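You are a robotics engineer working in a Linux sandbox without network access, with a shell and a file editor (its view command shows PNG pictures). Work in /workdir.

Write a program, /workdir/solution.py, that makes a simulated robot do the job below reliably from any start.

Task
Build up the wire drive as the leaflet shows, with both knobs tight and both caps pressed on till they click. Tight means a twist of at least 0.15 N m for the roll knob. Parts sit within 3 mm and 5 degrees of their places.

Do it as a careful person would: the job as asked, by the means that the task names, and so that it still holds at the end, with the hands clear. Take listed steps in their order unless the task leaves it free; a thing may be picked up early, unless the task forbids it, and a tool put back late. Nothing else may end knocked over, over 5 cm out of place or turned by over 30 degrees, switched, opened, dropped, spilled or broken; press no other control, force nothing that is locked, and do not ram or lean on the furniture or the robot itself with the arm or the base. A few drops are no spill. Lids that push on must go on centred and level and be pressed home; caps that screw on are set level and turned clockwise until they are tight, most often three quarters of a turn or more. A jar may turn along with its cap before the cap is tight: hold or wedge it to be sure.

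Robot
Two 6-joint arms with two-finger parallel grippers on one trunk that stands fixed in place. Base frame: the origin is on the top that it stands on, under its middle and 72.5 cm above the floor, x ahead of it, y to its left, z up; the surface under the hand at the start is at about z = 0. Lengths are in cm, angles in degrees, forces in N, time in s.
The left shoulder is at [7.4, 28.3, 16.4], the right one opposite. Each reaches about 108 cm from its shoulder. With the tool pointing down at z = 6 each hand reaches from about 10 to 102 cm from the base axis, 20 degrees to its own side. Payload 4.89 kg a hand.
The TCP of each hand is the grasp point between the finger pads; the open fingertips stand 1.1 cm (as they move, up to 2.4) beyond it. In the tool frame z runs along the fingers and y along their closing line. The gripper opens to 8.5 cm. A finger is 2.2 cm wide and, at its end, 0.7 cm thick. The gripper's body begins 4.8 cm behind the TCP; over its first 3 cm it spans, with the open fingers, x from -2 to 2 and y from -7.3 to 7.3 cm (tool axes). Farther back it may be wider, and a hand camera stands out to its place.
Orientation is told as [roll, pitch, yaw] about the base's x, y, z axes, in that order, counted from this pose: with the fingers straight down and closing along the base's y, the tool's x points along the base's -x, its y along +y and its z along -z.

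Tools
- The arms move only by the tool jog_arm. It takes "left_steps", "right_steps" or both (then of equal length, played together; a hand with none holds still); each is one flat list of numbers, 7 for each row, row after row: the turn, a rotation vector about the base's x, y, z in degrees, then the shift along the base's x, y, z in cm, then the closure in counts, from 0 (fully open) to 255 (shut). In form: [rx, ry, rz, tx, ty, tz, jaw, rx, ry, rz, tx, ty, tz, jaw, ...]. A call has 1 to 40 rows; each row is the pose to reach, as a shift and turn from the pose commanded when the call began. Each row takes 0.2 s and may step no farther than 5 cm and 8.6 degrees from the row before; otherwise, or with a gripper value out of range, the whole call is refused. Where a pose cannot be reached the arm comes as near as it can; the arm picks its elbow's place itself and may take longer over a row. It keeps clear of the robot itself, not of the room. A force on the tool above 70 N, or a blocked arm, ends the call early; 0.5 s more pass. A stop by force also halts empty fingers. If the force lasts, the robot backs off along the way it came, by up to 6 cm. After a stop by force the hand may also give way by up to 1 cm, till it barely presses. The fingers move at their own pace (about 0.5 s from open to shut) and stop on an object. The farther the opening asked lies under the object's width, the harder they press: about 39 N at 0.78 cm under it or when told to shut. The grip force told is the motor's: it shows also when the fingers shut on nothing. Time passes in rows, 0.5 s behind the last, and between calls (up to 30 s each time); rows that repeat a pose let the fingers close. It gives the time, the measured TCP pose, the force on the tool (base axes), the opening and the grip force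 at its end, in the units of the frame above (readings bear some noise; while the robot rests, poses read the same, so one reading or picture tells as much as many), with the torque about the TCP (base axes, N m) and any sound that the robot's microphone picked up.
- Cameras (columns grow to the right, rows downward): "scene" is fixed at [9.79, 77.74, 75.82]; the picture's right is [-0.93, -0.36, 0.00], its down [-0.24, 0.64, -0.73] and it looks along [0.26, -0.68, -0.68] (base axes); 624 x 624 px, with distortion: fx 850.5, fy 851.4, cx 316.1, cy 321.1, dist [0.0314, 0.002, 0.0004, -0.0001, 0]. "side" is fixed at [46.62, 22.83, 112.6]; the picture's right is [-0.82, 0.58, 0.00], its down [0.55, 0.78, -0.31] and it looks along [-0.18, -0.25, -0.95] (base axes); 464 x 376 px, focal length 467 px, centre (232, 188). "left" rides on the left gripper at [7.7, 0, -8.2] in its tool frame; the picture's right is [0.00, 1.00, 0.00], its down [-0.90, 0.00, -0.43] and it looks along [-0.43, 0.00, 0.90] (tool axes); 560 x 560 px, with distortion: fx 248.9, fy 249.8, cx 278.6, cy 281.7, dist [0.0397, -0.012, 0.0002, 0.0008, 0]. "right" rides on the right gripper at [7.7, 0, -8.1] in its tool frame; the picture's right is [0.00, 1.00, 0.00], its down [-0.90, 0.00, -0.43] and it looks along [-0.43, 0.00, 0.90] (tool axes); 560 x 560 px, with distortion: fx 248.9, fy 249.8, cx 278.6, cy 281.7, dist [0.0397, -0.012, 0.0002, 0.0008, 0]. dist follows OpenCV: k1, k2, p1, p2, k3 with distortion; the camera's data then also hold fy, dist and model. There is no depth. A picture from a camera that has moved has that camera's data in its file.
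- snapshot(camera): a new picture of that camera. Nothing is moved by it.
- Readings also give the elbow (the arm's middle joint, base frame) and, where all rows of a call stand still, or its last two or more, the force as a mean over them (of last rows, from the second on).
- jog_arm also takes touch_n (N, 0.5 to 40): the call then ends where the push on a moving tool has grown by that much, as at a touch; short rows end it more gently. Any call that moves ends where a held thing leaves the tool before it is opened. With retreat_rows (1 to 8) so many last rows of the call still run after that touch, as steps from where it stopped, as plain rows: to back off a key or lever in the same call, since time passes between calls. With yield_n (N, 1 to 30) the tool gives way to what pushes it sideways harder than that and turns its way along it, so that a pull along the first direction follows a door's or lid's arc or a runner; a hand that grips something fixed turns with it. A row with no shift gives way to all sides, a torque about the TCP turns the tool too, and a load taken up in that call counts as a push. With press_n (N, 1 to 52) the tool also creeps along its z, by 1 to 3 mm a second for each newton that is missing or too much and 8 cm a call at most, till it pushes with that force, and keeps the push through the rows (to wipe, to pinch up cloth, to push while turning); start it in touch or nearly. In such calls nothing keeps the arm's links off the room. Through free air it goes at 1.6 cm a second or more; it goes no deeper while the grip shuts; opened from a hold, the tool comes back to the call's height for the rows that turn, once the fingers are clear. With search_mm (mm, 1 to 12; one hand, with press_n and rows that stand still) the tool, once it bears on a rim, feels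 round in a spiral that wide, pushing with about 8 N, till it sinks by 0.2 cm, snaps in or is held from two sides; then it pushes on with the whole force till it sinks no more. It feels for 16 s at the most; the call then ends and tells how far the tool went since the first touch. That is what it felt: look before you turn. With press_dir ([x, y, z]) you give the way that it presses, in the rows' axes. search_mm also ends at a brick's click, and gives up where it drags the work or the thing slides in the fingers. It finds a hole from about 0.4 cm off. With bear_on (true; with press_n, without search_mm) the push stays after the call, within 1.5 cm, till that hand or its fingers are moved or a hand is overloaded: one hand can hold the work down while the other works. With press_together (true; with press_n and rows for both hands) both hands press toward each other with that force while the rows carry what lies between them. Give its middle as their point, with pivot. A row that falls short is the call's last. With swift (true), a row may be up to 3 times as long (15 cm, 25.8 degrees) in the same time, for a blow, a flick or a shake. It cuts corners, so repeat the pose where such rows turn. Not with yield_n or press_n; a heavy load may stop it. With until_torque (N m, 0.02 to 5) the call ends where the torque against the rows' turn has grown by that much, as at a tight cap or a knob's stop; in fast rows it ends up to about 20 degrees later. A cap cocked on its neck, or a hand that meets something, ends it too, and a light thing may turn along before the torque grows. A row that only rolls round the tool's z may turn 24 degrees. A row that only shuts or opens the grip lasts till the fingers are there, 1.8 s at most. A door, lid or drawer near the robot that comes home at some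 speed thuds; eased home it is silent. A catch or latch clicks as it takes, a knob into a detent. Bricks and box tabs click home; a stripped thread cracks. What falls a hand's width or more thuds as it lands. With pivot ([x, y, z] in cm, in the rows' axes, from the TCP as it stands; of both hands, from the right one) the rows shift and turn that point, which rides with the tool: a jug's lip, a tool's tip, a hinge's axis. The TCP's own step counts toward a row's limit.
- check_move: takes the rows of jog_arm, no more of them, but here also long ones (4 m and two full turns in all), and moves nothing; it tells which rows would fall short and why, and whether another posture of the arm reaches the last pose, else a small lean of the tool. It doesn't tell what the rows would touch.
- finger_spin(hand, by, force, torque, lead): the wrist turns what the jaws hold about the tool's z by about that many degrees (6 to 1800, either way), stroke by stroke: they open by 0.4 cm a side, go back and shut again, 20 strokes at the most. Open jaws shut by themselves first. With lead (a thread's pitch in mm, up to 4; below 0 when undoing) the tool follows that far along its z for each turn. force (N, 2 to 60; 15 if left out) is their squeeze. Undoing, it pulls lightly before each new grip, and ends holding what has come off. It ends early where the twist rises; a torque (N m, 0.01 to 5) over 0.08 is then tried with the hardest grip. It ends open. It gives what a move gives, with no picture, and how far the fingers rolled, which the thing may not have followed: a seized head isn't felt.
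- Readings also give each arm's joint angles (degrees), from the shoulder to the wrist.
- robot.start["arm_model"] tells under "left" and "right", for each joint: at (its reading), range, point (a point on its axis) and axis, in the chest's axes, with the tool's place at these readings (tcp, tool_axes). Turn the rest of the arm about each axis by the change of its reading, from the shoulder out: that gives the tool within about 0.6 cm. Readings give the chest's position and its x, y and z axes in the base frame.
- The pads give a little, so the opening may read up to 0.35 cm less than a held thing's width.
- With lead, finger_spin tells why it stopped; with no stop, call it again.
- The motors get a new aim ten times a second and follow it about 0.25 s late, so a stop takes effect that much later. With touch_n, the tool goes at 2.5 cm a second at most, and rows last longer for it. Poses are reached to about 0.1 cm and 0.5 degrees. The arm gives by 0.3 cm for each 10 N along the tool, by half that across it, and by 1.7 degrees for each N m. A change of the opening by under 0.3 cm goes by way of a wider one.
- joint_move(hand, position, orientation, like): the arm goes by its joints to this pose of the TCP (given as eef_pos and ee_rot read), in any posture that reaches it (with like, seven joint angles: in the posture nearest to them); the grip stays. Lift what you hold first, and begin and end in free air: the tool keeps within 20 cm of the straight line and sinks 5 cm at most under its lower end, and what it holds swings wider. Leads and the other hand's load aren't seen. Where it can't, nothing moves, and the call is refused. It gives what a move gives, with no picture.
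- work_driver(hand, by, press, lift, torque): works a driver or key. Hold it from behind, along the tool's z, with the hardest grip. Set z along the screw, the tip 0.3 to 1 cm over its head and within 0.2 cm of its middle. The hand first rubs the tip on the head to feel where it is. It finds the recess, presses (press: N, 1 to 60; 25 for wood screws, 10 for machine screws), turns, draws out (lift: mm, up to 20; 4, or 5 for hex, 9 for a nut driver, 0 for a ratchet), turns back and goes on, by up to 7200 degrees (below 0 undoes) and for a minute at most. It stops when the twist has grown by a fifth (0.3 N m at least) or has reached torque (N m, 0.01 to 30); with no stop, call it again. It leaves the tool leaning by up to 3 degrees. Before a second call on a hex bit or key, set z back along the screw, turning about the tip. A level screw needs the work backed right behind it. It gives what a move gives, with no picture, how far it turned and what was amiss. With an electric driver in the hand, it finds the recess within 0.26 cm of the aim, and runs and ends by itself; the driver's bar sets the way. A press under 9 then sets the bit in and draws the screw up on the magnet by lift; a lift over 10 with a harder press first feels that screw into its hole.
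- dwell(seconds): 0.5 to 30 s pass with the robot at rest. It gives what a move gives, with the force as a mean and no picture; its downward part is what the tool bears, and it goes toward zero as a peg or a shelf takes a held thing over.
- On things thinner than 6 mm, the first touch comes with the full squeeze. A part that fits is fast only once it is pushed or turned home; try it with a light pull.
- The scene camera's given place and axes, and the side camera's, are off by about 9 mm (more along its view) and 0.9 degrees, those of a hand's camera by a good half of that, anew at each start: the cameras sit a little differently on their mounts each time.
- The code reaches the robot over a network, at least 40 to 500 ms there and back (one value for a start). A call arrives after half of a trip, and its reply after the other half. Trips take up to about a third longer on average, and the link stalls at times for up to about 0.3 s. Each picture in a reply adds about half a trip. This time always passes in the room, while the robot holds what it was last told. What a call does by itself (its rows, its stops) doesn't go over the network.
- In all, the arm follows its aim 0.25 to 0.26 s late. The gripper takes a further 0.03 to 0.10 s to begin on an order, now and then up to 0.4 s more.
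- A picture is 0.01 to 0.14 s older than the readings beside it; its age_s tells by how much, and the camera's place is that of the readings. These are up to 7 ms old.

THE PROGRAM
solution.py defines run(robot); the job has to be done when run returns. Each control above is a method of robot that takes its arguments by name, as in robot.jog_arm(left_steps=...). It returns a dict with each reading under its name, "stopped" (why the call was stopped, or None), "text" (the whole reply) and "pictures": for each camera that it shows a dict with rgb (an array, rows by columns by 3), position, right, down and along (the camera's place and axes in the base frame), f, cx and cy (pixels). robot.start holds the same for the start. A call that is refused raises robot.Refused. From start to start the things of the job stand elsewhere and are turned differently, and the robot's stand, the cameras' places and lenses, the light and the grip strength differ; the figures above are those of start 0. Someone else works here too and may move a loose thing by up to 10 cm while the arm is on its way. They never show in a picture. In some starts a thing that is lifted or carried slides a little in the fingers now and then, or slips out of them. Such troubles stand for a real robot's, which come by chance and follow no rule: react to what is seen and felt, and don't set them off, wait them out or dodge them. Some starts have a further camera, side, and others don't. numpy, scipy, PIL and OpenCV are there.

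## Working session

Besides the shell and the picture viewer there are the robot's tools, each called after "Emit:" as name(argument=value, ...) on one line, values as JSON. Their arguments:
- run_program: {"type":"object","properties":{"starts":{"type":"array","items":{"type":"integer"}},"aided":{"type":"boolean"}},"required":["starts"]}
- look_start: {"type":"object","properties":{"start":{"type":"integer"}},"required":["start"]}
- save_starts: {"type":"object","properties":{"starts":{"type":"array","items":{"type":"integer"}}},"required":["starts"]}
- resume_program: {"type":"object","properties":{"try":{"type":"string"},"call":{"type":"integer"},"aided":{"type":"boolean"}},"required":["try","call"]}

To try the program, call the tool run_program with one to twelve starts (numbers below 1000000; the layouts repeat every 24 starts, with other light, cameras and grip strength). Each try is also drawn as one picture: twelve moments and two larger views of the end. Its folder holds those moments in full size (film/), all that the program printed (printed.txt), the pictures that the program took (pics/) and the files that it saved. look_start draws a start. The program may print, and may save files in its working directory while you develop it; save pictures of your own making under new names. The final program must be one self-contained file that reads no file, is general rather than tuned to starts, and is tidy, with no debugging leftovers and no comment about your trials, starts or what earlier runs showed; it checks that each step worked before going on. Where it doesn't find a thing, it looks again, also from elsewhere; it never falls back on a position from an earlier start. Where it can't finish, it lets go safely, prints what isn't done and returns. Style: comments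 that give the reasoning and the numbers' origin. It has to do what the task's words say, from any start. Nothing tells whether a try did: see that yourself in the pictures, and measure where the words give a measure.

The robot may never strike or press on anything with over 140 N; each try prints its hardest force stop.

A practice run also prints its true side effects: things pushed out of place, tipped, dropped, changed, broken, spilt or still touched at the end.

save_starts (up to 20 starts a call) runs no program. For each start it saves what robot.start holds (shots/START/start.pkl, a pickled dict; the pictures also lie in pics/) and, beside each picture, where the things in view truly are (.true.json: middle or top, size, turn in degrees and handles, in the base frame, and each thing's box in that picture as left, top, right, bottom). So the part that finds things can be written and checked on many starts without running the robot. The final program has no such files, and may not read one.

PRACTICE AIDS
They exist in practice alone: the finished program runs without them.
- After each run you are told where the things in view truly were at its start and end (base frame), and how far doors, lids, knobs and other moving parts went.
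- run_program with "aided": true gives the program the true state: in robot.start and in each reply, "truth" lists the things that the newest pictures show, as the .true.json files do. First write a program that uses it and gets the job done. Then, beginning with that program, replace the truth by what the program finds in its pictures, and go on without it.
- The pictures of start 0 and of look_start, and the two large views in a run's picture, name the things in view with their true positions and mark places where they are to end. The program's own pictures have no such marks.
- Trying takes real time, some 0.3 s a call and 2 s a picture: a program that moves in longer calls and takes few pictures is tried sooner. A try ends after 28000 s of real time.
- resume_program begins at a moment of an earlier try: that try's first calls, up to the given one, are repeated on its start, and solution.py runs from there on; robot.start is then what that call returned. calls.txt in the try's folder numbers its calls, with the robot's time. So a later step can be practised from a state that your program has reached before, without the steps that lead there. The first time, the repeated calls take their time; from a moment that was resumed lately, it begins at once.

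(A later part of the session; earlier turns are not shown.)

```bash
cd /workdir && cat src/p2_shapes.py; cat src/dev_log.py; cat dl.py; ls runs | tail -30
```

```text
# ---------------------------------------------------------------------------- shapes

@dataclass
class Prism:
    """An upright cylinder (half is its radius) or block (half is a pair) in its owner's frame.

    `shows` tells which of its edges the fit relies on: 'all', only the 'sides' (pins, whose tips
    are chamfered), only the 'rim' (a hole, which takes up no room) or 'none'.
    """
    x: float
    y: float
    half: object
    foot: float
    top: float
    shows: str = 'all'
    bevel: float = 0.03

    @property
    def round(self):
        return np.isscalar(self.half)

    def distance(self, points, endless=False):
        """Signed distance of points from it; if endless, all that lies under it counts as inside."""
        flat = np.abs(points[..., :2] - [self.x, self.y])
        if self.round:
            across = np.hypot(flat[..., 0], flat[..., 1]) - self.half
        else:
            across = outside(flat[..., 0] - self.half[0], flat[..., 1] - self.half[1])
        height = points[..., 2] - self.top
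        return outside(across, height if endless else np.maximum(height, self.foot - points[..., 2]))

    def contour(self, spacing):
        """Points round its cross-section, about its own middle, with their outward normals."""
        if self.round:
            angles = np.linspace(0, 2 * np.pi, int(np.clip(2 * np.pi * self.half / spacing, 16, 48)), endpoint=False)
            normals = np.c_[np.cos(angles), np.sin(angles), 0 * angles]
            return self.half * normals, normals
        half, points, normals = np.array([*self.half, 0.0]), [], []
        for normal in np.array([[1.0, 0, 0], [0, 1, 0], [-1, 0, 0], [0, -1, 0]]):
            along = np.cross(UP, normal)
            length = abs(along @ half) - 0.15       # corners are blurred in a picture
            count = int(np.clip(2 * length / spacing, 6, 36))
            points.append(normal * half + np.linspace(-length, length, count)[:, None] * along)
            normals.append(np.tile(normal, (count, 1)))
        return np.vstack(points), np.vstack(normals)

    def surface(self):
        """Points round its foot and its top."""
        return np.vstack([self.contour(1.0)[0] + [self.x, self.y, z] for z in (self.foot, self.top)])

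    def edges(self, eye):
        """Rows of (point, direction, outward) for the edges that this eye sees.

        Outward points away from the body on its outline, and is zero on edges inside the outline.
        """
        middle = np.array([self.x, self.y, 0.0])
        eye = eye - middle
        points, normals = self.contour(0.22)
        along = np.cross(UP, normals)
        facing = np.sum((eye - points) * normals, 1) > 0
        found = [np.zeros((0, 3, 3))]

        def grazed(core, direction, side):
            """On a rounded edge the outline lies where the line of sight grazes it."""
            out = np.cross(direction, eye - core)
            out *= (np.sign(np.sum(out * side, 1)) / np.linalg.norm(out, axis=1))[:, None]
            found.append(np.stack([middle + core + self.bevel * out, direction, out], 1))

        for z, way in ((self.top, 1), (self.foot, -1)):
            end_shows, ends = way * (eye[2] - z) > 0, np.stack([middle + points + z * UP, along, 0 * along], 1)
            if self.shows == 'rim' and end_shows:
                return ends
            if self.shows == 'all':
                core, last = points - self.bevel * (normals + way * UP) + z * UP, facing != end_shows
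                grazed(core[last], along[last], normals[last] + way * UP)
                if end_shows and self.bevel < 0.1:      # only a sharp edge shows between end and side
                    found.append(ends[facing])
        # Upright outlines stand where the side turns away, if the eye looks slantwise enough.
        if self.shows != 'rim' and np.hypot(*eye[:2]) * (self.top - self.foot) > 0.4 * abs(eye[2] - self.top):
            heights = np.linspace(0.25, 0.75, 6)[:, None] * (self.top - self.foot) + self.foot
            for k in np.flatnonzero(facing != np.roll(facing, 1)):
                side = normals[k] + normals[k - 1]
                corner = side[:2] / (np.linalg.norm(side) if self.round else 1) * (np.array(self.half) - self.bevel)
                grazed(np.r_[corner, 0] + heights * UP, np.tile(UP, (6, 1)), side)
        return np.concatenate(found)


def outside(a, b):
    """Signed distance from the corner where both a and b are below zero."""
    return np.hypot(np.maximum(a, 0), np.maximum(b, 0)) + np.minimum(np.maximum(a, b), 0)


def distance_to(shape, pose, points, endless=False):
    local = apply(inverse(pose), points)
    return np.min([prism.distance(local, endless) for prism in shape if prism.shows != 'rim'], 0)


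def screened(points, eye, shape):
    """Which points have this shape between them and the eye."""
    rays = eye - points
    rays /= np.linalg.norm(rays, axis=-1, keepdims=True)
    steps = np.r_[np.arange(0.3, 3, 0.25), np.arange(3, 14, 0.5)]
    return distance_to(shape, np.eye(4), points[:, None] + steps[:, None] * rays[:, None]).min(1) < 0.05


# All sizes were measured by fitting these shapes to hand-camera pictures from many sides.
# The fixture's frame: under the plate's middle, x toward the motor, y along the wire.
PLATE_TOP = 6.0
FIXTURE = [Prism(0, 0, (6.68, 10.45), 4.8, PLATE_TOP, bevel=0.16),     # plate
           Prism(0, 0, (7.62, 10.89), 0, 0.9, bevel=0.1),              # blue base
           Prism(0, 0, (5.5, 8.5), 0.9, 4.8, 'none'),                  # gear housing
           Prism(8.9, 0, (3.4, 1.9), 1.0, 4.8, 'none'),                # motor
           Prism(5.03, 0, 0.59, PLATE_TOP, 10.6, 'sides')]             # the guard's rest
for _y in (1, -1):
    FIXTURE += [Prism(-5.27, 9.4 * _y, 0.59, PLATE_TOP, 10.6, 'sides'),    # post
                Prism(-5.27, 9.4 * _y, 0.3, 10.6, 11.6, 'none'),           # its pin
                Prism(-2.8, 3.7 * _y, (0.5, 0.5), PLATE_TOP, 7.9),         # square shaft
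                Prism(-2.8, 3.7 * _y, 0.3, 7.9, 9.0, 'none'),              # its stud
                Prism(2.58, 5.85 * _y, 0.29, PLATE_TOP, 7.2, 'sides'),     # the arm's stop pin
                Prism(3.99, 7.53 * _y, 0.29, PLATE_TOP, 7.6, 'sides')]     # the arm's pivot pin
FIXTURE += [Prism(-0.8, _y, (0.95, 1.35), PLATE_TOP, 6.5, 'none') for _y in (-8, 0, 8)]    # pockets

# The robot's own trunk in the base frame: foot, bracket and the lower part of the pole.
TRUNK = [Prism(0, 0, 4.6, 0, 4.5, 'none'), Prism(0, 0, 3.5, 4.5, 8.5, 'none'),
         Prism(-1.5, 0, (8.5, 2.3), 8.3, 10.0, 'none'), Prism(-1, 0, 2.5, 10, 20, 'none')]
ARM_FOOT = [Prism(0, 0, 7.6, 0, 2.5, 'none'), Prism(0, 0, 6.0, 2.5, 22, 'none')]


@dataclass(eq=False)
class Grip:
    """A way to hold a part, in the part's frame."""
    width: float
    tips: float             # height of the fingertips over its foot
    yaws: tuple = tuple(range(0, 360, 15))      # of the hand; a round thing takes any
    along: float = 0.0      # place along its x
    exact: bool = True      # if not, it only serves to bring the part to a better place


@dataclass(eq=False)
class Kind:
    """A kind of part, standing on its foot, and how it is held."""
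    name: str
    colour: str
    shape: list
    symmetry: float     # it looks the same after this turn; 0 if it is round
    grips: list
    lead_in: float      # how far over its seat the close fit begins

    @property
    def height(self):
        return max(prism.top for prism in self.shape)

    @property
    def reversible(self):
        """Whether its outline is the same end for end."""
        return all(prism.shows == 'rim' for prism in self.shape[1:])

    @property
    def radius(self):
        """Of a ball round its body."""
        return np.hypot(np.linalg.norm(self.shape[0].half), self.shape[0].top / 2)


# The fingertips stay clear of what surrounds each seat: the pockets' walls (0.5 high) for a
# guide, the guides' tops for a knob while it is spun, the pressure roll for a cap. A pressure arm
# is held midway between its two holes, or fetched by its axle.
GUIDE = Kind('wire guide', 'yellow', [Prism(0, 0, (0.98, 0.58), 0, 2.4, bevel=0.05)], 180,
             [Grip(1.2, 0.9, (0, 180)), Grip(2.0, 0.9, (90, 270)), Grip(2.3, 0.6, exact=False)], 0.5)
SPACER = Kind('roll spacer', 'grey', [Prism(0, 0, 1.28, 0, 0.8), Prism(0, 0, 0.75, 0, 0.8, 'rim')], 0,
              [Grip(2.6, 0.18)], 1.9)
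LEVER = Kind('pressure arm', 'red',
             [Prism(0, 0, (3.39, 0.89), 0, 0.8), Prism(-2.5, 0, 0.39, 0.8, 3.0, bevel=0.1),
              Prism(2.5, 0, 0.33, 0, 0.8, 'rim'), Prism(0.3, 0, 0.33, 0, 0.8, 'rim')], 360,
             [Grip(1.8, 0.18, (0, 180), 1.4), Grip(0.8, 1.2, along=-2.5, exact=False)], 1.6)
DRIVE_ROLL = Kind('drive roll', 'grey', [Prism(0, 0, 1.96, 0, 1.2), Prism(0, 0, (0.52, 0.52), 0, 1.2, 'rim')], 90,
                  [Grip(4.0, 0.25)], 1.1)
PRESSURE_ROLL = Kind('pressure roll', 'grey', [Prism(0, 0, 1.48, 0, 1.2), Prism(0, 0, 0.45, 0, 1.2, 'rim')], 0,
                     [Grip(3.0, 0.25)], 2.2)
KNOB = Kind('roll knob', 'yellow',
            [Prism(0, 0, 1.19, 0.44, 1.6), Prism(0, 0, 0.82, 0, 0.44, bevel=0.1), Prism(0, 0, 0.33, 0, 1.6, 'rim')], 0,
            [Grip(2.4, 0.55)], 1.0)
CAP = Kind('axle cap', 'blue', [Prism(0, 0, 0.88, 0, 1.4, bevel=0.2)], 0, [Grip(1.8, 0.4)], 1.0)
GUARD = Kind('drive guard', 'yellow',
             [Prism(0, 0, (10.3, 6.0), 0, 0.36), Prism(0, 0, 1.17, 0.36, 2.8, bevel=0.15),
              Prism(9.4, -5.11, 0.34, 0, 0.36, 'rim'), Prism(-9.4, -5.11, 0.34, 0, 0.36, 'rim')], 360,
             [Grip(2.4, 1.0)], 1.0)
KINDS = [GUIDE, SPACER, LEVER, DRIVE_ROLL, PRESSURE_ROLL, KNOB, CAP, GUARD]

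# The leaflet's steps 2 to 9 in their order: each part's seat in the fixture's frame.
SEATS = [(GUIDE, upright(-0.8, y, 6.0, 90)) for y in (0, -8, 8)] + [
    (kind, upright(x, y * side, z, yaw * side))
    for kind, x, y, z, yaw in [(SPACER, -2.8, 3.7, 6.0, 0), (LEVER, 2.385, 5.615, 6.0, 50),
                               (DRIVE_ROLL, -2.8, 3.7, 6.8, 0), (PRESSURE_ROLL, 0.78, 3.7, 6.8, 0),
                               (KNOB, -2.8, 3.7, 8.0, 0), (CAP, 0.78, 3.7, 8.0, 0)]
    for side in (-1, 1)] + [(GUARD, upright(-0.16, 0, 10.6, -90))]


def finger_profile(gap):
    """Rows of (tool z, half width in x, inner y, outer y) from a fingertip back to the palm.

    Read off pictures of the gripper: a finger thickens from 0.7 at its tip to 3 at its link.
    """
    tip, inner = tip_length(gap), gap / 2
    return np.array([[tip, 1.1, inner, inner + 0.7], [tip - 1.5, 1.1, inner, inner + 1.3],
                     [tip - 3.75, 1.35, inner, inner + 2.0], [tip - 5.0, 1.95, inner, inner + 3.0],
                     [-5.5, 2.0, 0.0, min(inner + 5.4, 7.3)], [-7.8, 2.0, 0.0, 7.3]])


def silhouette(view, solids, margin):
    """The pixels that these convex bodies (each given by its corners) cover, with a margin."""
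    mask = np.zeros((view.size, view.size), np.uint8)
    for corners in solids:
        corners = corners[apply(inverse(view.pose), corners)[:, 2] > 1]
        if len(corners):
            cv2.fillConvexPoly(mask, cv2.convexHull(view.project(corners).round().astype(np.int32)), 1)
    return cv2.dilate(mask, np.ones((2 * margin + 1,) * 2, np.uint8)).astype(np.float32)


def finger_mask(view):
    profile = finger_profile(view.gap)
    return silhouette(view, [apply(view.tool, [(x, side * y, z) for z, half, *ys in pair for x in (half, -half) for y in ys])
                             for side in (1, -1) for pair in zip(profile, profile[1:])], 3)


def body_mask(view, bodies):
    return silhouette(view, [np.maximum(apply(pose, prism.surface()), [-np.inf, -np.inf, 0])
                             for shape, pose in bodies for prism in shape], 2)


import pickle, sys, time, traceback
LOG=[]; TRACE=open('trace.txt','w'); STATE={'seen':set(),'truth':{}, 'calls':0,'t':0}
def note(*a): print('[%d %.0f]'%(STATE['calls'],STATE['t']),*a,file=TRACE,flush=True)
def P(T): return '(%.2f %.2f %.2f|%.1f %.1f)'%(*T[:3,3],yaw_of(T),min(tilt_of(T),180-tilt_of(T))*(-1 if T[2,2]<0 and T[2,0]<-.1 else 1))
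class Spy:
    Refused=None
    def __init__(s,r): s.r=r; s.start=r.start; s.Refused=r.Refused
    def __getattr__(s,n):
        f=getattr(s.r,n)
        def call(**k):
            o=f(**k); STATE['calls']+=1; STATE['t']=o.get('time',STATE['t']); STATE['last']=o
            ex=[l for l in o['text'].split('\n') if not l.startswith(('time','chest','left_','right_')) and 'joints allow' not in l and 'every row' not in l and ('so far' not in l or l not in STATE['seen'])]; STATE['seen']|=set(ex)
            if n not in('snapshot','check_move') and (ex or 'touch_n' in k or 'press_n' in k):
                h=k.get('hand') or ('left' if 'left_steps' in k else 'right')
                note('   ',n,{a:b for a,b in k.items() if 'steps' not in a},o.get(h+'_eef_pos',''),o.get(h+'_force',''),o.get(h+'_finger_gap',''),[e[:230].replace("the force on the tool changed by as much as was asked; the commanded pose now lies on the row's line, as far along as the tool got",'touch') for e in ex])
            return o
        return call
_look=Arm.look
def look(s):
    v=_look(s); o=STATE['last']; J=STATE['job']; pic=dict(o['pictures'][s.name]); pic['rgb']=cv2.imencode('.png',np.asarray(pic['rgb']).astype(np.uint8))[1]
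    LOG.append(dict(tag=(lambda f: 'inspect' if f.f_code.co_name=='look_from' and f.f_back.f_code.co_name=='inspect' else f.f_code.co_name)(sys._getframe(1)),call=STATE['calls'],hand=s.name,pic=pic,truth=o.get('truth'),tool=v.tool,gap=v.gap,mount=s.mount.copy(),hue=getattr(s,'bench_hue',None),
        loose=[(p.kind.name,p.pose) for p in J.loose],fixture=J.fixture,step=len(J.seated),hold=None if not J.held else J.hold.copy(),kind=J.held.kind.name if J.held else None))
    if J.held and o.get('truth'):
        T=v.tool@J.hold; k=J.held.kind; c=apply(T,[0,0,max(p.top for p in k.shape)/2])
        t=min([t for t in o['truth'] if t['name']==k.name] or [None],key=lambda t:0 if t is None else np.linalg.norm(t['centre']-c))
        if t: note('    look',len(LOG)-1,'held err(tool)',(v.tool[:3,:3].T@(t['centre']-c)).round(2),'yaw %.0f'%wrap(t['yaw']-yaw_of(T),k.symmetry or 1e-9),'tilt',t['tilt'])
    return v
Arm.look=look
def traced(name,show):
    f=getattr(Job,name)
    def g(s,*a,**k):
        t0=time.process_time()
        try: r=f(s,*a,**k)
        except Failed as e:
            note(name,'FAILED',e); raise
        m=show(s,r,*a)
        if m is not None: note(name,m,'cpu %.1f'%(time.process_time()-t0))
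        return r
    setattr(Job,name,g)
def TR(p):
    c=apply(p.pose,[0,0,p.kind.height/2]); ts=[]
    for l in LOG[::-1][:16]:
        ts+=[t for t in l['truth'] or [] if t['name']==p.kind.name and l['call']>STATE.get('rel',0)]
    t=min(ts,key=lambda t:np.linalg.norm(t['centre']-c),default=None)
    return '%s mid%s tilt %.0f sup %.2f | true %s'%(p.kind.name,c.round(1),tilt_of(p.pose),p.support,t and ((t['centre']-c).round(1),t.get('tilt')))
_lg=Job.let_go
def lg(s,arm): STATE['rel']=STATE['calls']; return _lg(s,arm)
Job.let_go=lg
def G(g): return '%s %s %s w%.1f tool%s room %.2f'%(g.arm.name,g.part.kind.name,P(g.part.pose),g.grip.width,P(g.tool),g.room)
traced('survey',lambda s,r,*a:'F%s %d loose %s'%(P(s.fixture),len(s.loose),[(p.kind.name.split()[-1],round(float(p.pose[0,3])),round(float(p.pose[1,3])),round(float(p.support),2)) for p in s.loose if p.support<.62]))
traced('plan_direct',lambda s,r,*a:'none' if r is None else G(r[0])+' yaw %.0f'%r[1])
traced('plan_fetch',lambda s,r,*a:'none' if r is None else G(r))
traced('pick',lambda s,r,g:'%s %s gap %.2f'%(r,P(g.part.pose),g.arm.gap))
traced('check_hold',lambda s,r,*a:None)
traced('set_down',lambda s,r,*a:str(r.round(1)))
traced('inspect',lambda s,r,*a:'%s %s'%(a[1].round(1),TR(r)))
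traced('hunt',lambda s,r,*a:TR(r))
traced('recover',lambda s,r,*a:'ok')
traced('insert',lambda s,r,*a:'SEATED %d'%len(s.seated))
_init=Job.__init__
def init(s,r): STATE['job']=s; _init(s,r)
Job.__init__=init
_run=run
def run(robot):
    try: _run(Spy(robot))
    except Exception: note(traceback.format_exc()); raise
    finally:
        pickle.dump(LOG,open('log.pkl','wb')); print('seated',len(STATE['job'].seated),'t',STATE['t'],'calls',STATE['calls'])

_fit=fit
def fit(*a,**k):
    r=_fit(*a,**k); c=sys._getframe(1).f_code.co_name
    if c=='shows_at' or c=='check_hold' and not sys._getframe(1).f_locals['fits']: note('    ',c,'sup %.2f'%r[1],'diff %.2f %.1f'%difference(a[1],r[0]))
    return r
import pickle,glob,cv2,numpy as np,importlib.util,subprocess,os,sys
import warnings; warnings.simplefilter('ignore')
from montage import montage
from truthlib import truth
np.set_printoptions(suppress=True,linewidth=200,precision=2)
src=''.join(open(f).read() for f in sorted(glob.glob('/workdir/src/p*.py')))
open('/tmp/sol.py','w').write(src); sys.path.insert(0,'/tmp'); import sol as S
class FakeArm:
    def __init__(s,name): s.name=name; s.mount=S.CAMERA_MOUNT.copy(); s.side=1 if name=='left' else -1; s.base=np.array([6,42.*s.side])
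def load(run):
    L=pickle.load(open(glob.glob(f'/workdir/runs/{run}'+('' if '_' in run else '_*')+'/log.pkl')[0],'rb')); A={n:FakeArm(n) for n in('left','right')}; V=[]
    for l in L:
        a=A[l['hand']]
        if 'tool' not in l:
            r=l['read']; h=l['hand']; l['tool']=S.frame(r[h+'_eef_pos'],S.Rotation.from_euler('xyz',r[h+'_ee_rot'],degrees=True).as_matrix()@S.FINGERS_DOWN); l['gap']=r[h+'_finger_gap']
        a.measured=l['tool']; a.gap=l['gap']; v=S.View(l['pic'],a); v.log=l; v.tag=l.get('tag'); V.append(v)
    return V,A
def sethue(V,A):
    for a in A.values():
        vs=[v for v in V if v.arm is a][:4]
        if vs: a.bench_hue=S.bench_hue(vs)
def draw(v,items,zoom=2,crop=None,wire=False):
    im=cv2.resize(np.ascontiguousarray(v.rgb[:,:,::-1]).astype(np.uint8),None,fx=zoom,fy=zoom,interpolation=cv2.INTER_CUBIC)
    for shape,pose in items:
        if wire:
            P=np.vstack([p.contour(.3)[0]+[p.x,p.y,z] for p in shape for z in(p.foot,p.top)]); P=S.apply(pose,P); miss=np.zeros(len(P))
        else:
            E=S.outline(v,shape,pose); P=E[:,0]
            if not len(P): continue
            miss,_=S.match_edges(v,E,2)
        for u,m in zip(v.project(P),miss):
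            if abs(u).max()<2000: cv2.circle(im,tuple(((u+.5)*zoom).astype(int)),1,(255,0,255) if abs(m)<.7 else (0,0,255),-1)
    if crop is not None:
        x0,y0,x1,y1=[int(c*zoom) for c in crop]; im=cv2.copyMakeBorder(im,400,400,400,400,0)[y0+400:y1+400,x0+400:x1+400]
    return im
def tr(V):
    T={}
    for v in V:
        for t in v.log.get('truth') or []: T[tuple(t['centre'])]=t
    return [t for t in T.values() if 'leaf' not in t['name']]
BASES=[(S.ARM_FOOT,S.frame([6,42*s,0])) for s in(1,-1)]
def loadcal(run):
    V,A=load(run); sethue(V,A); F,M=pickle.load(open(glob.glob(f'runs/{run}*/cal.pkl')[0] if '_' not in run else f'runs/{run}/cal.pkl','rb'))
    for k in A: A[k].mount=M[k]
    return V,A,F
def crop(v,p,r=3.5,size=110,layer=False):
    u=v.project(np.array([p]))[0]; k=r*249/np.linalg.norm(v.eye-p)
    if not(0<u[0]<560 and 0<u[1]<420): return None
    src=v.rgb[:,:,::-1] if not layer else v.layer(S.colour_layers)@np.array([[200,200,200],[0,220,255],[0,0,255],[255,120,0]],np.float32)
    M=np.array([[size/2/k,0,size/2-u[0]*size/2/k],[0,size/2/k,size/2-u[1]*size/2/k]])
    return cv2.warpAffine(np.ascontiguousarray(src),M,(size,size),flags=cv2.INTER_CUBIC).clip(0,255).astype(np.uint8)
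KN={k.name:k for k in S.KINDS}
def loadj(run):
    L=pickle.load(open(glob.glob(f'/workdir/runs/{run}'+('' if '_' in run else '_*')+'/log.pkl')[0],'rb')); A={n:FakeArm(n) for n in('left','right')}; V=[]
    for l in L:
        a=A[l['hand']]; a.measured=l['tool']; a.gap=l['gap']; a.mount=l['mount']
        if l['hue'] is not None: a.bench_hue=l['hue']
        l['pic']['rgb']=cv2.imdecode(l['pic']['rgb'],1); v=S.View(l['pic'],a); v.log=l; v.tag=l['tag']; V.append(v)
    return V,A
def fixedj(V):
    W=[v for v in V if v.tag=='look_from'][:8]; F=[v.log['fixture'] for v in V if v.log['fixture'] is not None][0]
    for a in {v.arm.name:v.arm for v in V}.values(): a.mount=([v for v in V if v.arm is a and v.log['fixture'] is not None] or [v for v in V if v.arm is a])[0].log['mount']
    return [(S.TRUNK,np.eye(4))]+BASES+S.find_surroundings(W)+[(S.FIXTURE,F)],F
019_start63
020_start60
020_start61
020_start63
020_start64
020_start65
020_start66
021_start60
021_start67
021_start68
021_start69
021_start70
021_start71
022_start1000
022_start1001
022_start1002
022_start1003
022_start1004
022_start1005
022_start1006
022_start1007
022_start1008
022_start1009
022_start1010
022_start1011
023_start1004
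023_start1010
024_start1004
025_start1004
026_start1004
```

```bash
cd /workdir && ls runs/023_start1004 runs/02[456]_start1004; sed -n 1,200p runs/023_start1004/trace.txt | cut -c1-330 | head -90
```

```text
runs/023_start1004:
calls.txt
film
film.png
log.pkl
pics
printed.txt
solution.py
trace.txt

runs/024_start1004:
calls.txt
film
film.png
pics
printed.txt
solution.py

runs/025_start1004:
calls.txt
film
film.png
pics
printed.txt
solution.py

runs/026_start1004:
calls.txt
film
film.png
pics
printed.txt
solution.py
[54 69] survey F(35.77 -20.00 0.00|0.1 0.0) 16 loose [] cpu 9.2
[58 84] plan_direct right wire guide (27.21 -2.77 0.00|151.0 0.0) w2.0 tool(27.21 -2.77 3.30|61.0 0.0) room 2.67 yaw 0 cpu 0.4
[63 94]     jog_arm {'touch_n': 6} [27.28, -2.77, 3.36] [0.9, -0.4, -1.0] 3.44 []
[65 97]     jog_arm {'touch_n': 20} [27.21, -2.71, 6.98] [0.4, 0.2, 0.0] 1.98 []
[65 97] pick True (27.21 -2.77 0.00|149.5 0.0) gap 1.98 cpu 0.2
[68 101]     look 17 held err(tool) [-0.09 -0.01  0.03] yaw 1 tilt 0
[68 101]      check_hold sup 0.96 diff 0.05 0.8
[69 105]     jog_arm {'touch_n': 10} [35.01, -19.96, 9.36] [-0.4, 0.2, -0.2] 1.98 ['stopped in row 17 (right hand): touch']
[72 108]      shows_at sup 0.87 diff 0.02 0.3
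[72 108] insert SEATED 1 cpu 0.2
[74 108] plan_direct right wire guide (21.56 -10.78 0.00|-117.9 0.0) w2.0 tool(21.56 -10.78 3.30|-27.9 0.0) room 3.82 yaw 0 cpu 0.1
[79 115]     jog_arm {'touch_n': 6} [21.56, -10.75, 3.27] [-0.3, 0.5, -0.6] 3.39 []
[81 118]     jog_arm {'touch_n': 20} [21.54, -10.79, 7.02] [0.0, 0.0, -0.4] 2.0 []
[81 118] pick True (21.55 -10.78 0.00|-117.6 0.0) gap 2.00 cpu 0.2
[84 122]     look 20 held err(tool) [-0.05  0.04 -0.06] yaw -0 tilt 0
[84 122]      check_hold sup 0.92 diff 0.04 0.2
[85 126]     jog_arm {'touch_n': 10} [35.03, -28.01, 9.27] [0.3, -0.4, -0.1] 2.0 ['stopped in row 16 (right hand): touch']
[88 129]      shows_at sup 0.93 diff 0.04 0.1
[88 129] insert SEATED 2 cpu 0.2
[90 129] plan_direct right wire guide (36.62 1.76 0.00|118.4 0.0) w2.0 tool(36.62 1.76 3.30|28.4 0.0) room 1.52 yaw 0 cpu 0.1
[95 136]     jog_arm {'touch_n': 6} [36.58, 1.76, 3.26] [0.9, 0.3, -0.5] 3.4 []
[97 140]     jog_arm {'touch_n': 20} [36.63, 1.68, 6.93] [0.1, 0.6, -1.1] 2.01 []
[97 140] pick True (36.64 1.72 0.00|118.6 0.0) gap 2.01 cpu 0.2
[100 143]     look 23 held err(tool) [ 0.04  0.04 -0.07] yaw 0 tilt 0
[100 143]      check_hold sup 0.96 diff 0.05 1.3
[101 147]     jog_arm {'touch_n': 10} [35.02, -11.96, 9.25] [-1.0, 0.1, 9.0] 2.01 []
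[104 151]      shows_at sup 0.92 diff 0.05 0.0
[104 151] insert SEATED 3 cpu 0.1
[108 156] plan_direct left roll spacer (29.73 3.83 0.00|54.4 0.0) w2.6 tool(29.73 3.83 2.55|-50.6 0.0) room 5.69 yaw -75 cpu 0.8
[113 166]     jog_arm {'touch_n': 6} [29.68, 3.73, 2.56] [0.2, -0.2, 0.1] 4.02 []
[115 169]     jog_arm {'touch_n': 20} [29.54, 3.74, 6.35] [-0.3, -0.2, 0.4] 2.56 []
[115 169] pick True (29.68 3.84 0.00|54.4 0.0) gap 2.56 cpu 0.1
[118 173]     look 26 held err(tool) [-0.07 -0.01  0.03] yaw 0 tilt 0
[118 173]      check_hold sup 0.67 diff 0.04 1.0
[119 179]     jog_arm {'touch_n': 10} [33.02, -23.8, 8.58] [-2.9, 3.1, 5.3] 2.5 []
[122 183]      shows_at sup 0.71 diff 0.03 0.0
[122 183] insert SEATED 4 cpu 0.2
[122 183] plan_direct none cpu 0.0
[126 193] plan_fetch right roll spacer (21.18 -29.55 0.00|0.0 0.0) w2.6 tool(21.44 -29.40 2.79|30.0 20.0) room 1.43 cpu 0.4
[131 201]     jog_arm {'touch_n': 6} [21.43, -29.44, 2.7] [-1.2, 0.1, 0.2] 3.99 []
[133 204]     jog_arm {'touch_n': 20} [21.44, -29.51, 6.41] [0.2, -0.4, -0.2] 2.6 []
[133 204] pick True (21.14 -29.59 0.00|0.0 0.0) gap 2.60 cpu 0.1
[137 213]     jog_arm {'touch_n': 5} [38.41, -49.97, 2.7] [-0.3, 0.3, 0.6] 2.52 ['stopped in row 14 (right hand): touch']
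[139 216] set_down [ 38.1 -50.    1. ] cpu 0.7
[141 216] plan_direct right roll spacer (38.09 -49.97 0.00|-30.2 0.0) w2.6 tool(38.09 -49.97 2.55|-0.2 0.0) room 5.54 yaw 75 cpu 0.6
[144 220] pick False (38.09 -49.97 0.00|-30.2 0.0) gap 4.05 cpu 0.2
[146 220] plan_direct right roll spacer (33.50 -43.43 0.00|49.3 0.0) w2.6 tool(33.50 -43.43 2.55|34.3 0.0) room 1.07 yaw 90 cpu 0.4
[151 227]     jog_arm {'touch_n': 6} [33.54, -43.41, 2.6] [0.7, 0.0, -0.8] 4.05 []
[153 230]     jog_arm {'touch_n': 20} [33.58, -43.41, 6.34] [0.0, 0.4, 0.1] 2.57 []
[153 230] pick True (33.50 -43.41 0.00|49.3 0.0) gap 2.57 cpu 0.1
[156 234]     look 31 held err(tool) [-0.03 -0.04  0.03] yaw -0 tilt 0
[156 234]      check_hold sup 0.74 diff 0.03 2.5
[157 241]     jog_arm {'touch_n': 10} [32.98, -16.24, 8.6] [-0.4, -0.5, 0.7] 2.57 ['stopped in row 27 (right hand): touch']
[160 244]      shows_at sup 0.65 diff 0.02 0.0
[160 244] insert SEATED 5 cpu 0.2
[162 244] plan_direct right pressure arm (37.80 -39.90 0.00|-173.7 0.0) w1.8 tool(36.41 -40.05 2.59|6.3 0.0) room 3.58 yaw 130 cpu 0.1
[167 252]     jog_arm {'touch_n': 6} [36.33, -40.1, 2.68] [0.7, -0.6, -0.4] 3.27 []
[169 256]     jog_arm {'touch_n': 20} [36.28, -40.05, 6.21] [0.1, 1.1, -0.6] 1.82 []
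[169 256] pick True (37.76 -39.88 0.00|-173.6 0.0) gap 1.82 cpu 0.2
[172 261]     look 34 held err(tool) [-0.    0.02 -0.02] yaw -0 tilt 0
[172 261]      check_hold sup 0.77 diff 0.01 0.9
[173 267]     jog_arm {'touch_n': 10} [39.09, -26.77, 8.7] [-1.6, -1.2, 3.9] 1.82 []
[176 270]      shows_at sup 0.84 diff 0.07 0.2
[176 270] insert SEATED 6 cpu 0.2
[178 270] plan_direct right pressure arm (14.84 1.29 0.00|-151.5 0.0) w1.8 tool(13.61 0.63 2.59|-151.5 0.0) room 2.10 yaw 50 cpu 0.1
[183 278]     jog_arm {'touch_n': 6} [13.53, 0.64, 2.61] [-1.1, 0.2, 0.9] 3.21 []
[185 282]     jog_arm {'touch_n': 20} [13.51, 0.59, 6.2] [0.0, -1.1, -0.5] 1.81 []
[185 282] pick True (14.81 1.30 0.00|-151.5 0.0) gap 1.81 cpu 0.2
[188 288]     look 37 held err(tool) [0.04 0.01 0.04] yaw -0 tilt 0
[188 288]      check_hold sup 0.80 diff 0.01 0.6
[189 294]     jog_arm {'touch_n': 10} [39.1, -13.36, 8.6] [-2.0, -0.5, 5.8] 1.81 []
[192 297]      shows_at sup 0.87 diff 0.08 0.0
[192 297] insert SEATED 7 cpu 0.2
[194 297] plan_direct right drive roll (13.85 -9.47 0.00|52.1 0.0) w4.0 tool(13.85 -9.47 2.49|52.1 0.0) room 2.51 yaw 0 cpu 0.5
[199 305]     jog_arm {'touch_n': 6} [13.82, -9.55, 2.44] [0.2, 0.4, 0.6] 5.44 []
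[201 309]     jog_arm {'touch_n': 20} [13.82, -9.46, 6.2] [-0.8, 0.5, -1.4] 3.99 []
[201 309] pick True (13.81 -9.50 0.00|51.5 0.0) gap 3.99 cpu 0.1
[204 312]     look 40 held err(tool) [ 0.03 -0.01  0.02] yaw 1 tilt 0
[204 312]      check_hold sup 0.74 diff 0.06 1.8
[205 317]     jog_arm {'touch_n': 10} [32.96, -23.74, 9.26] [-1.5, -0.5, 6.8] 3.99 []
[208 321]      shows_at sup 0.62 diff 0.04 0.0
[208 321] insert SEATED 8 cpu 0.2
[210 321] plan_direct right drive roll (52.34 -20.72 0.00|51.4 0.0) w4.0 tool(52.34 -20.72 2.49|-38.6 0.0) room 0.88 yaw 0 cpu 0.3
[215 328]     jog_arm {'touch_n': 6} [52.3, -20.78, 2.38] [0.8, 0.0, 0.2] 5.44 []
[217 332]     jog_arm {'touch_n': 20} [52.29, -20.69, 6.2] [-1.2, 0.0, -1.0] 4.0 []
[217 332] pick True (52.31 -20.73 0.00|49.6 0.0) gap 4.00 cpu 0.1
[220 335]     look 43 held err(tool) [-0.04  0.03  0.05] yaw 0 tilt 0
[220 335]      check_hold sup 0.74 diff 0.03 1.5
[221 341]     jog_arm {'touch_n': 10} [32.98, -16.27, 9.21] [-0.1, -0.7, 0.1] 4.0 ['stopped in row 22 (right hand): touch']
[224 344]      shows_at sup 0.59 diff 0.05 0.0
```

```bash
cd /workdir && cat src/p3_fit.py; cat src/p6_stray.py
```

```text
# ---------------------------------------------------------------------------- fitting shapes to edges

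def contrast_image(view):
    """Brightness, greenness and warmth: steel can match the bench in brightness, but not in hue."""
    return view.rgb @ np.array([[1 / 3, -1.0, 0.6], [1 / 3, 2.0, 0.0], [1 / 3, -1.0, -0.6]], np.float32)


def shape_edges(shape, pose, eye):
    """The edges of a shape that show from this eye, as in Prism.edges but in the base frame."""
    eye, found = apply(inverse(pose), eye), []
    for prism in shape:
        if prism.shows != 'none':
            edges = prism.edges(eye)
            others = [other for other in shape if other is not prism and other.shows != 'rim']
            found.append(edges[~screened(edges[:, 0], eye, others)] if others and len(edges) else edges)
    edges = np.concatenate(found) @ pose[:3, :3].T
    edges[:, 0] += pose[:3, 3]
    return edges


def outline(view, shape, pose):
    """The shape's edges that lie in the picture and that nothing known hides."""
    edges = shape_edges(shape, pose, view.eye)
    if len(edges):
        pixels = view.project(edges[:, 0])
        inside = (pixels.min(1) > 6) & (pixels.max(1) < view.size - 7)
        edges = edges[inside & (sample(view.layer(finger_mask) + view.hidden, pixels) < 0.5)]
    return edges


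def match_edges(view, edges, reach, colours=None):
    """Looks up to `reach` pixels to both sides of each model point for the picture's edge.

    With `colours`, only the place where these give way to others counts: that is rarely mistaken
    but less exact. Returns each point's miss in pixels (NaN where there is no edge) and how many
    pixels the point moves toward the edge for each cm that it is shifted along x, y and z.
    """
    points, directions, outward = edges.transpose(1, 0, 2)
    pose = view.pose
    pixels = view.project(points, pose)
    slopes = np.stack([view.project(points + 0.01 * axis, pose) - pixels for axis in np.eye(3)], 2) / 0.01
    along = np.einsum('nij,nj->ni', slopes, directions)
    along /= np.linalg.norm(along, axis=1, keepdims=True) + 1e-9
    across = along[:, ::-1] * [-1, 1]
    across[np.einsum('nij,nj,ni->n', slopes, outward, across) < 0] *= -1
    offsets = np.arange(-reach - 1, reach + 1.01, 0.25)
    lines = pixels[:, None] + offsets[:, None] * across[:, None]
    image = view.layer(colour_layers if colours else contrast_image)
    profile = sum(sample(image, lines + k * along[:, None], cv2.INTER_CUBIC) for k in (-1, 0, 1)) / 3
    change = profile[:, :-4] - profile[:, 4:]       # over one pixel
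    if colours:
        slope = 20 * change[..., [COLOURS.index(colour) for colour in colours]].sum(2).clip(0)
    else:
        slope = np.linalg.norm(change, axis=2)
    before, peak, after, offsets = slope[:, :-4], slope[:, 2:-2], slope[:, 4:], offsets[4:-4]
    # An edge is a peak well over the pictures' grain; a strong one counts for more, a near one too.
    is_edge = (peak >= slope[:, 1:-3]) & (peak > slope[:, 3:-1]) & (peak > 4)
    merit = is_edge * np.sqrt(peak) * np.exp(-0.7 * (offsets / reach) ** 2)
    best = np.arange(len(points)), merit.argmax(1)
    bend = np.minimum(before[best] - 2 * peak[best] + after[best], -1e-6)
    miss = offsets[best[1]] + 0.5 * np.clip(0.5 * (before[best] - after[best]) / bend, -1, 1)
    return np.where(is_edge[best], miss, np.nan), np.einsum('nij,ni->nj', slopes, across)


def fit(shape, pose, views, spread, reaches=(5, 3, 2, 1.5), colours=None, axes=np.eye(3), calibrate=()):
    """Moves a shape till its edges lie on the pictures' edges, by robust least squares.

    `spread` tells how far it may be expected to be off, as shifts and turns about `axes` (zero
    holds it fast). The camera mounts of the arms in `calibrate` are adjusted along with it.
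    Returns the pose and the share of its edge points that then lie on an edge.
    """
    spread = np.r_[spread[:3], np.radians(spread[3:])]
    # The mounts are said to be off by some 5 mm and 0.5 degrees.
    spread = np.r_[spread, np.tile([0.5] * 3 + [np.radians(0.5)] * 3, len(calibrate))]
    # Strong colours bleed up to 3 pixels beyond the outline; that is one more unknown.
    spread = np.r_[spread, 2.0 * bool(colours)]
    total, support = np.zeros(len(spread)), 0.0
    for reach in reaches:
        slopes, misses = [], []
        for view in views:
            edges = outline(view, shape, pose)
            edges = edges[edges[:, 2].any(1)] if colours else edges
            if len(edges):
                points, (miss, pull) = edges[:, 0], match_edges(view, edges, reach, colours)
                blocks = [pull @ axes, np.cross(points - pose[:3, 3], pull) @ axes]
                for arm in calibrate:
                    camera = -view.pose[:3, :3] * (view.arm is arm)
                    blocks += [pull @ camera, np.cross(points - view.eye, pull) @ camera]
                slopes.append(np.hstack(blocks + [np.ones((len(miss), 1))]) * spread)
                misses.append(miss)
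        if sum(map(len, misses)) < 12:
            return pose, 0.0
        slopes, misses = np.vstack(slopes), np.concatenate(misses)
        seen = ~np.isnan(misses)
        slopes, misses, step = slopes[seen], misses[seen], np.zeros(len(spread))
        for width in np.array([3, 2, 1.5, 1, 1, 1]) * reach / 5:
            weights = 1 / (1 + ((misses - slopes @ step) / width) ** 2) ** 2
            step = np.linalg.solve((slopes.T * weights) @ slopes + np.eye(len(spread)),
                                   (slopes.T * weights) @ misses - total)
        support = np.sum(np.exp(-((misses - slopes @ step) / 0.8) ** 2)) / len(seen)
        total[:-1] += step[:-1]
        step = step * spread
        pose = frame(pose[:3, 3] + axes @ step[:3], Rotation.from_rotvec(axes @ step[3:6]).as_matrix() @ pose[:3, :3])
        for k, arm in enumerate(calibrate):
            arm.mount = arm.mount @ nudge(step[6 * k + 6:])
    return pose, support


# ---------------------------------------------------------------------------- parts that have fallen

def odd_spots(kind, views, z):
    """Places over the bench where the kind's colour shows at this level, hidden masks apart; the likeliest first."""
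    top = TopView(*WORKSPACE, 0.4)
    # The floor beside the bench and the arms' base plates behind x = 0 have such colours too.
    bare = cv2.erode((top.section(views, 0.2)[0] < 0.3).astype(np.uint8), np.ones((5, 5))) * (top.points[..., 0] > 0)
    bench = cv2.fillConvexPoly(np.zeros_like(bare), cv2.convexHull(np.argwhere(bare)[:, ::-1]), 1)
    # Nearly all views must show something there, but metal may mirror a lamp in half of them.
    colours = top.section(views, z)[1]
    score = bench * colours.sum(2) ** 5 * np.sqrt(colours[..., COLOURS.index(kind.colour)])
    score = cv2.blur(score, (int(kind.radius / 0.4),) * 2)
    while score.max() > 0.25:
        spot = top.points[np.unravel_index(score.argmax(), score.shape)]
        score[np.linalg.norm(top.points - spot, axis=2) < max(kind.radius, 4)] = 0
        yield np.r_[spot, z]


def attitudes_of(kind, step=22.5):
    """Rotations some `step` degrees apart, without those in which the outline repeats."""
    for tilt in np.arange(0, 91 if kind.reversible else 181, step):
        for bearing in np.linspace(0, 360, max(round(360 / step * np.sin(np.radians(tilt))), 1), endpoint=False):
            for spin in np.arange(0, kind.symmetry or 1, step):
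                yield turn('z', bearing) @ turn('y', tilt) @ turn('z', spin)


def edge_maps(view, colour, slack):
    """Eight images, one under the other, of where an edge runs in each direction within `slack` pixels."""
    image = view.layer(contrast_image) if colour == 'grey' else 30 * view.layer(colour_layers) * (np.array(COLOURS) == colour)
    down, right = np.gradient(cv2.GaussianBlur(image, (0, 0), 1.0), axis=(0, 1))
    slopes = [np.linalg.norm(right * np.cos(a) + down * np.sin(a), axis=2) for a in np.radians(np.arange(0, 180, 22.5))]
    free, window = view.layer(finger_mask) + view.hidden == 0, np.ones((2 * int(slack) + 1,) * 2, np.uint8)
    return np.vstack([cv2.dilate(np.clip((slopes[k - 4] - 2 * slopes[k]) / 3, 0, 1) * free, window) for k in range(8)])


def rough_poses(kind, spot, floor, views):
    """Slides the outline of each attitude through a grid round the spot; lists the poses, the best first."""
    cell = 0.16 * kind.radius       # about what the rim moves in half a step between attitudes
    steps = np.arange(-1, 1.01, cell / max(3.2, 0.6 * kind.radius)) * max(3.2, 0.6 * kind.radius)
    grid = np.stack(np.meshgrid(steps, steps, steps[abs(steps) < 0.7 * steps[-1]]), -1).reshape(-1, len(steps), 3)
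    starts = [frame(spot, rotation) @ frame(-kind.shape[0].top / 2 * UP) for rotation in attitudes_of(kind)]
    hits, counts = np.zeros((len(starts), *grid.shape[:2]), np.float32), np.ones(len(starts))
    window = np.stack(np.meshgrid(*[np.arange(-24, 25)] * 2), -1)
    for view in views:
        stride = cell * view.focal[0] / np.linalg.norm(view.eye - spot)
        maps = edge_maps(view, kind.colour, 0.8 * stride)
        shifts = (view.project(spot + grid) - view.project(spot)) / stride + 24
        for k, pose in enumerate(starts):
            edges = shape_edges(kind.shape if kind.reversible else kind.shape[:1], pose, view.eye)
            edges = (edges if kind.colour == 'grey' else edges[edges[:, 2].any(1)])[::2]
            pixels = view.project(edges[:, 0])
            run = view.project(edges[:, 0] + 0.01 * edges[:, 1]) - pixels
            pixels[:, 1] += view.size * (np.round(np.arctan2(run[:, 1], run[:, 0]) * 8 / np.pi) % 8)
            response = sample(maps, pixels[:, None] + stride * window.reshape(-1, 2), cv2.INTER_NEAREST).sum(0)
            hits[k] += sample(response.reshape(window.shape[:2]), shifts)
            counts[k] += len(edges)
    grid, lowest = grid.reshape(-1, 3), np.array([Part(kind, pose).lowest for pose in starts])
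    hits = hits.reshape(len(starts), -1) / counts[:, None] * (lowest[:, None] + grid[:, 2] > floor - 1.3 * cell)
    return [frame(grid[hits[k].argmax()]) @ starts[k] for k in np.argsort(-hits.max(1))]


def fit_fallen(kind, pose, floor, views):
    """Fits a part with all six freedoms. It counts for less if it is mostly hidden, or sunk into the floor."""
    slack = 0.25 * kind.radius
    pixels, spread = slack * views[0].focal[0] / np.linalg.norm(views[0].eye - pose[:3, 3]), (slack,) * 3 + (15,) * 3
    if kind.colour != 'grey':
        pose, _ = fit(kind.shape[:1], pose, views, spread, np.geomspace(pixels + 4, 4, 3), [kind.colour])
    pose, support = fit(kind.shape, pose, views, spread, (5, 4, 3, 2, 1.5))
    shown = sum(len(outline(view, kind.shape, pose)) for view in views)
    whole = sum(len(shape_edges(kind.shape, pose, view.eye)) for view in views)
    sunk = max(floor - Part(kind, pose).lowest - 0.15, 0)
    return Part(kind, pose, support * min(shown / whole / 0.5, 1) * np.exp(-sunk / slack))


# The holes that tell a guide's or a cap's ends apart: the mouth, the way that it faces, and how far
# beside it (along y) the surface is whole.
MOUTHS = {GUIDE: [((0.98 * side, 0, 1.4), (side, 0, 0), 0.4) for side in (1, -1)], CAP: [((0, 0, 0), (0, 0, -1), 0.62)]}


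def right_end_up(part, views):
    """Of a pose and the same end for end: the one whose holes lie where it is dark, or else the more upright."""
    def merit(pose):
        darkness, weights = 0.0, 0.3
        for (mouth, outward, beside), view in product(MOUTHS.get(part.kind, []), views):
            points = apply(pose, np.add(mouth, [(0, 0, 0), (0, beside, 0), (0, -beside, 0)]))
            sight = view.eye - points[0]
            weight = max(pose[:3, :3] @ outward @ sight / np.linalg.norm(sight) - 0.3, 0)
            light = sample(view.rgb, view.project(points)).sum(1) + 1
            darkness, weights = darkness + weight * (1 - light[0] / light[1:].min()), weights + weight
        return darkness / weights + 0.04 * pose[2, 2]

    if not part.kind.reversible:
        return part
    return replace(part, pose=max(part.pose, part.pose @ frame(part.kind.height * UP, turn('x', 180)), key=merit))


def search(kind, spot, views):
    """The best match for a part that lies within some 3 cm of the spot, in any attitude."""
    views = [view for view in views if sample(1 - view.layer(finger_mask), view.project([spot]))[0] > 0]
    if not views:
        return Part(kind, frame(spot), 0.0)
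    floor = PLATE_TOP * (spot[2] > PLATE_TOP)
    poses = rough_poses(kind, spot, floor, views)
    count = int(np.sqrt(len(poses)) / 2) + 3        # the best few are refined, and some upright ones in any case
    poses = poses[:count] + [pose for pose in poses[count:] if tilt_of(pose) < 1][:4]
    parts = [fit_fallen(kind, pose, floor, views) for pose in poses]
    # An axle or a handle fits less well than a bare underside, which must not win for that alone.
    return right_end_up(max(parts, key=lambda part: part.support + 0.06 * part.pose[2, 2] * (kind.symmetry == 360)), views)


def stand_ins(part):
    """Upright parts that stand in for a fallen one in planning: one for each way to close on it level."""
    ways = [(apply(part.pose, prism.surface()), turn('z', spin)[:, 1], 0.1 if prism.round else 0.72)
            for prism in part.kind.shape if prism.shows != 'rim' for spin in range(0, 180, 5 if prism.round else 90)]
    floor = max(part.lowest, 0)
    for points, way, slope in ways + [(part.surface, UP, 0.5)]:
        across, middle = part.pose[:3, :3] @ way, (points.min(0) + points.max(0)) / 2
        pose = upright(*middle[:2], 0, np.degrees(np.arctan2(-across[0], across[1])))
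        width = np.ptp(points @ pose[:3, 1])
        if abs(across[2]) < slope and width < OPEN - 1.2:
            # The fingertips reach past its middle, so that they hold a curved side too.
            heights = {max(middle[2] - depth, floor + 0.2) for depth in (0.1, 0.5, 0.9)}
            grips = [Grip(width, tips, (0, 180), exact=False) for tips in heights]
            shape = [Prism(0, 0, width / 2, floor, points[:, 2].max())]
            yield Part(replace(part.kind, shape=shape, grips=grips), pose, fallen=part)


def upright_lean(hold):
    """The lean of the hand at which a part, held so, would stand upright."""
    return np.degrees(np.arctan2(hold[0, 2], -hold[2, 2]))


def rescue_merit(grasp):
    """A grasp of a fallen part must miss the rest of it. A deep one is better, and one that can right it.

    A change of the hand's lean rights a part that is held across its own z, but not one held by its ends.
    """
    part, tool = grasp.part.fallen, grasp.tool
    if distance_to(*part.body, apply(tool, hand_points(round(grasp.grip.width + PLAY, 1)))).min() < 0.05:
        return None
    hold = inverse(tool) @ part.pose
    short = upright_lean(hold) - np.clip(upright_lean(hold), *LEAN_RANGE) if abs(hold[1, 2]) < 0.5 else 150
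    return grasp.merit - 0.02 * abs(short) - 0.8 * (grasp.grip.tips - part.lowest)
```

```bash
cd /workdir && sed -n 96,125p runs/022_start1004/calls.txt | cut -c1-260; for r in 024 025 026; do echo == $r; cat runs/${r}_start1004/printed.txt | cut -c1-400 | head -30; done
```

```text
96 138.4 s jog_arm
97 140.8 s jog_arm
98 140.9 s check_move
99 144.0 s jog_arm
100 144.1 s snapshot
101 148.1 s jog_arm
102 153.2 s jog_arm
103 154.2 s jog_arm
104 154.9 s jog_arm
105 157.3 s jog_arm
106 163.0 s jog_arm
107 164.2 s jog_arm
108 164.9 s jog_arm
109 166.6 s jog_arm
110 174.7 s jog_arm
111 175.8 s jog_arm
112 176.6 s jog_arm
113 177.6 s jog_arm
114 179.9 s jog_arm
115 180.6 s check_move
116 180.7 s check_move
117 182.2 s jog_arm
118 183.2 s jog_arm
119 184.3 s jog_arm
120 185.5 s jog_arm
121 185.6 s check_move
122 190.0 s jog_arm
123 190.1 s check_move
124 192.6 s jog_arm
125 192.7 s snapshot
== 024
{'right_eef_pos': [34.96, -11.99, 9.59], 'right_ee_rot': [0.1, 0.0, 0.4], 'right_force': [0.0, -0.2, 1.0], 'right_finger_gap': 2.0} stopped in row 17 (right hand): the force on the tool changed by as much as was asked; the commanded pose now lies on the row's line, as far along as the tool got
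[([35.0, -20.0, 7.2], -90.0, 0), ([35.0, -12.0, 7.2], -90.0, 0), ([35.0, -28.0, 7.2], 90.0, 0)]
[([35.0, -20.0, 7.2], -90.0, 0), ([35.0, -12.0, 7.2], -90.0, 0), ([35.0, -28.0, 7.2], 90.0, 0)]
== 025
{'right_eef_pos': [34.89, -12.04, 13.67], 'right_ee_rot': [-0.2, -0.2, 0.3], 'right_force': [-0.1, -0.3, -0.2], 'right_finger_gap': 2.0} None
[([35.0, -20.0, 7.2], -90.0, 0), ([34.8, -12.1, 11.4], -90.0, 6), ([35.0, -28.0, 7.2], 90.0, 0)]
[([35.0, -20.0, 7.2], -90.0, 0), ([34.8, -12.0, 11.4], -90.0, 6), ([35.0, -28.0, 7.2], 90.0, 0)]
== 026
{'right_eef_pos': [39.18, -20.84, 12.33], 'right_ee_rot': [3.7, 2.7, -13.3], 'right_force': [0.1, -0.8, 0.5], 'right_finger_gap': 0.0} stopped in row 5 (right hand): the force on the tool passed its limit at 93 N (the readings are from after the stop); the commanded pose is now the measured one
[([35.0, -20.0, 7.2], -90.0, 0), ([37.2, -18.7, 6.6], -75.0, 90), ([35.0, -28.0, 7.2], 90.0, 0)]
[([35.0, -20.0, 7.2], -90.0, 0), ([37.2, -18.7, 6.6], -75.0, 90), ([35.0, -28.0, 7.2], 90.0, 0)]
```

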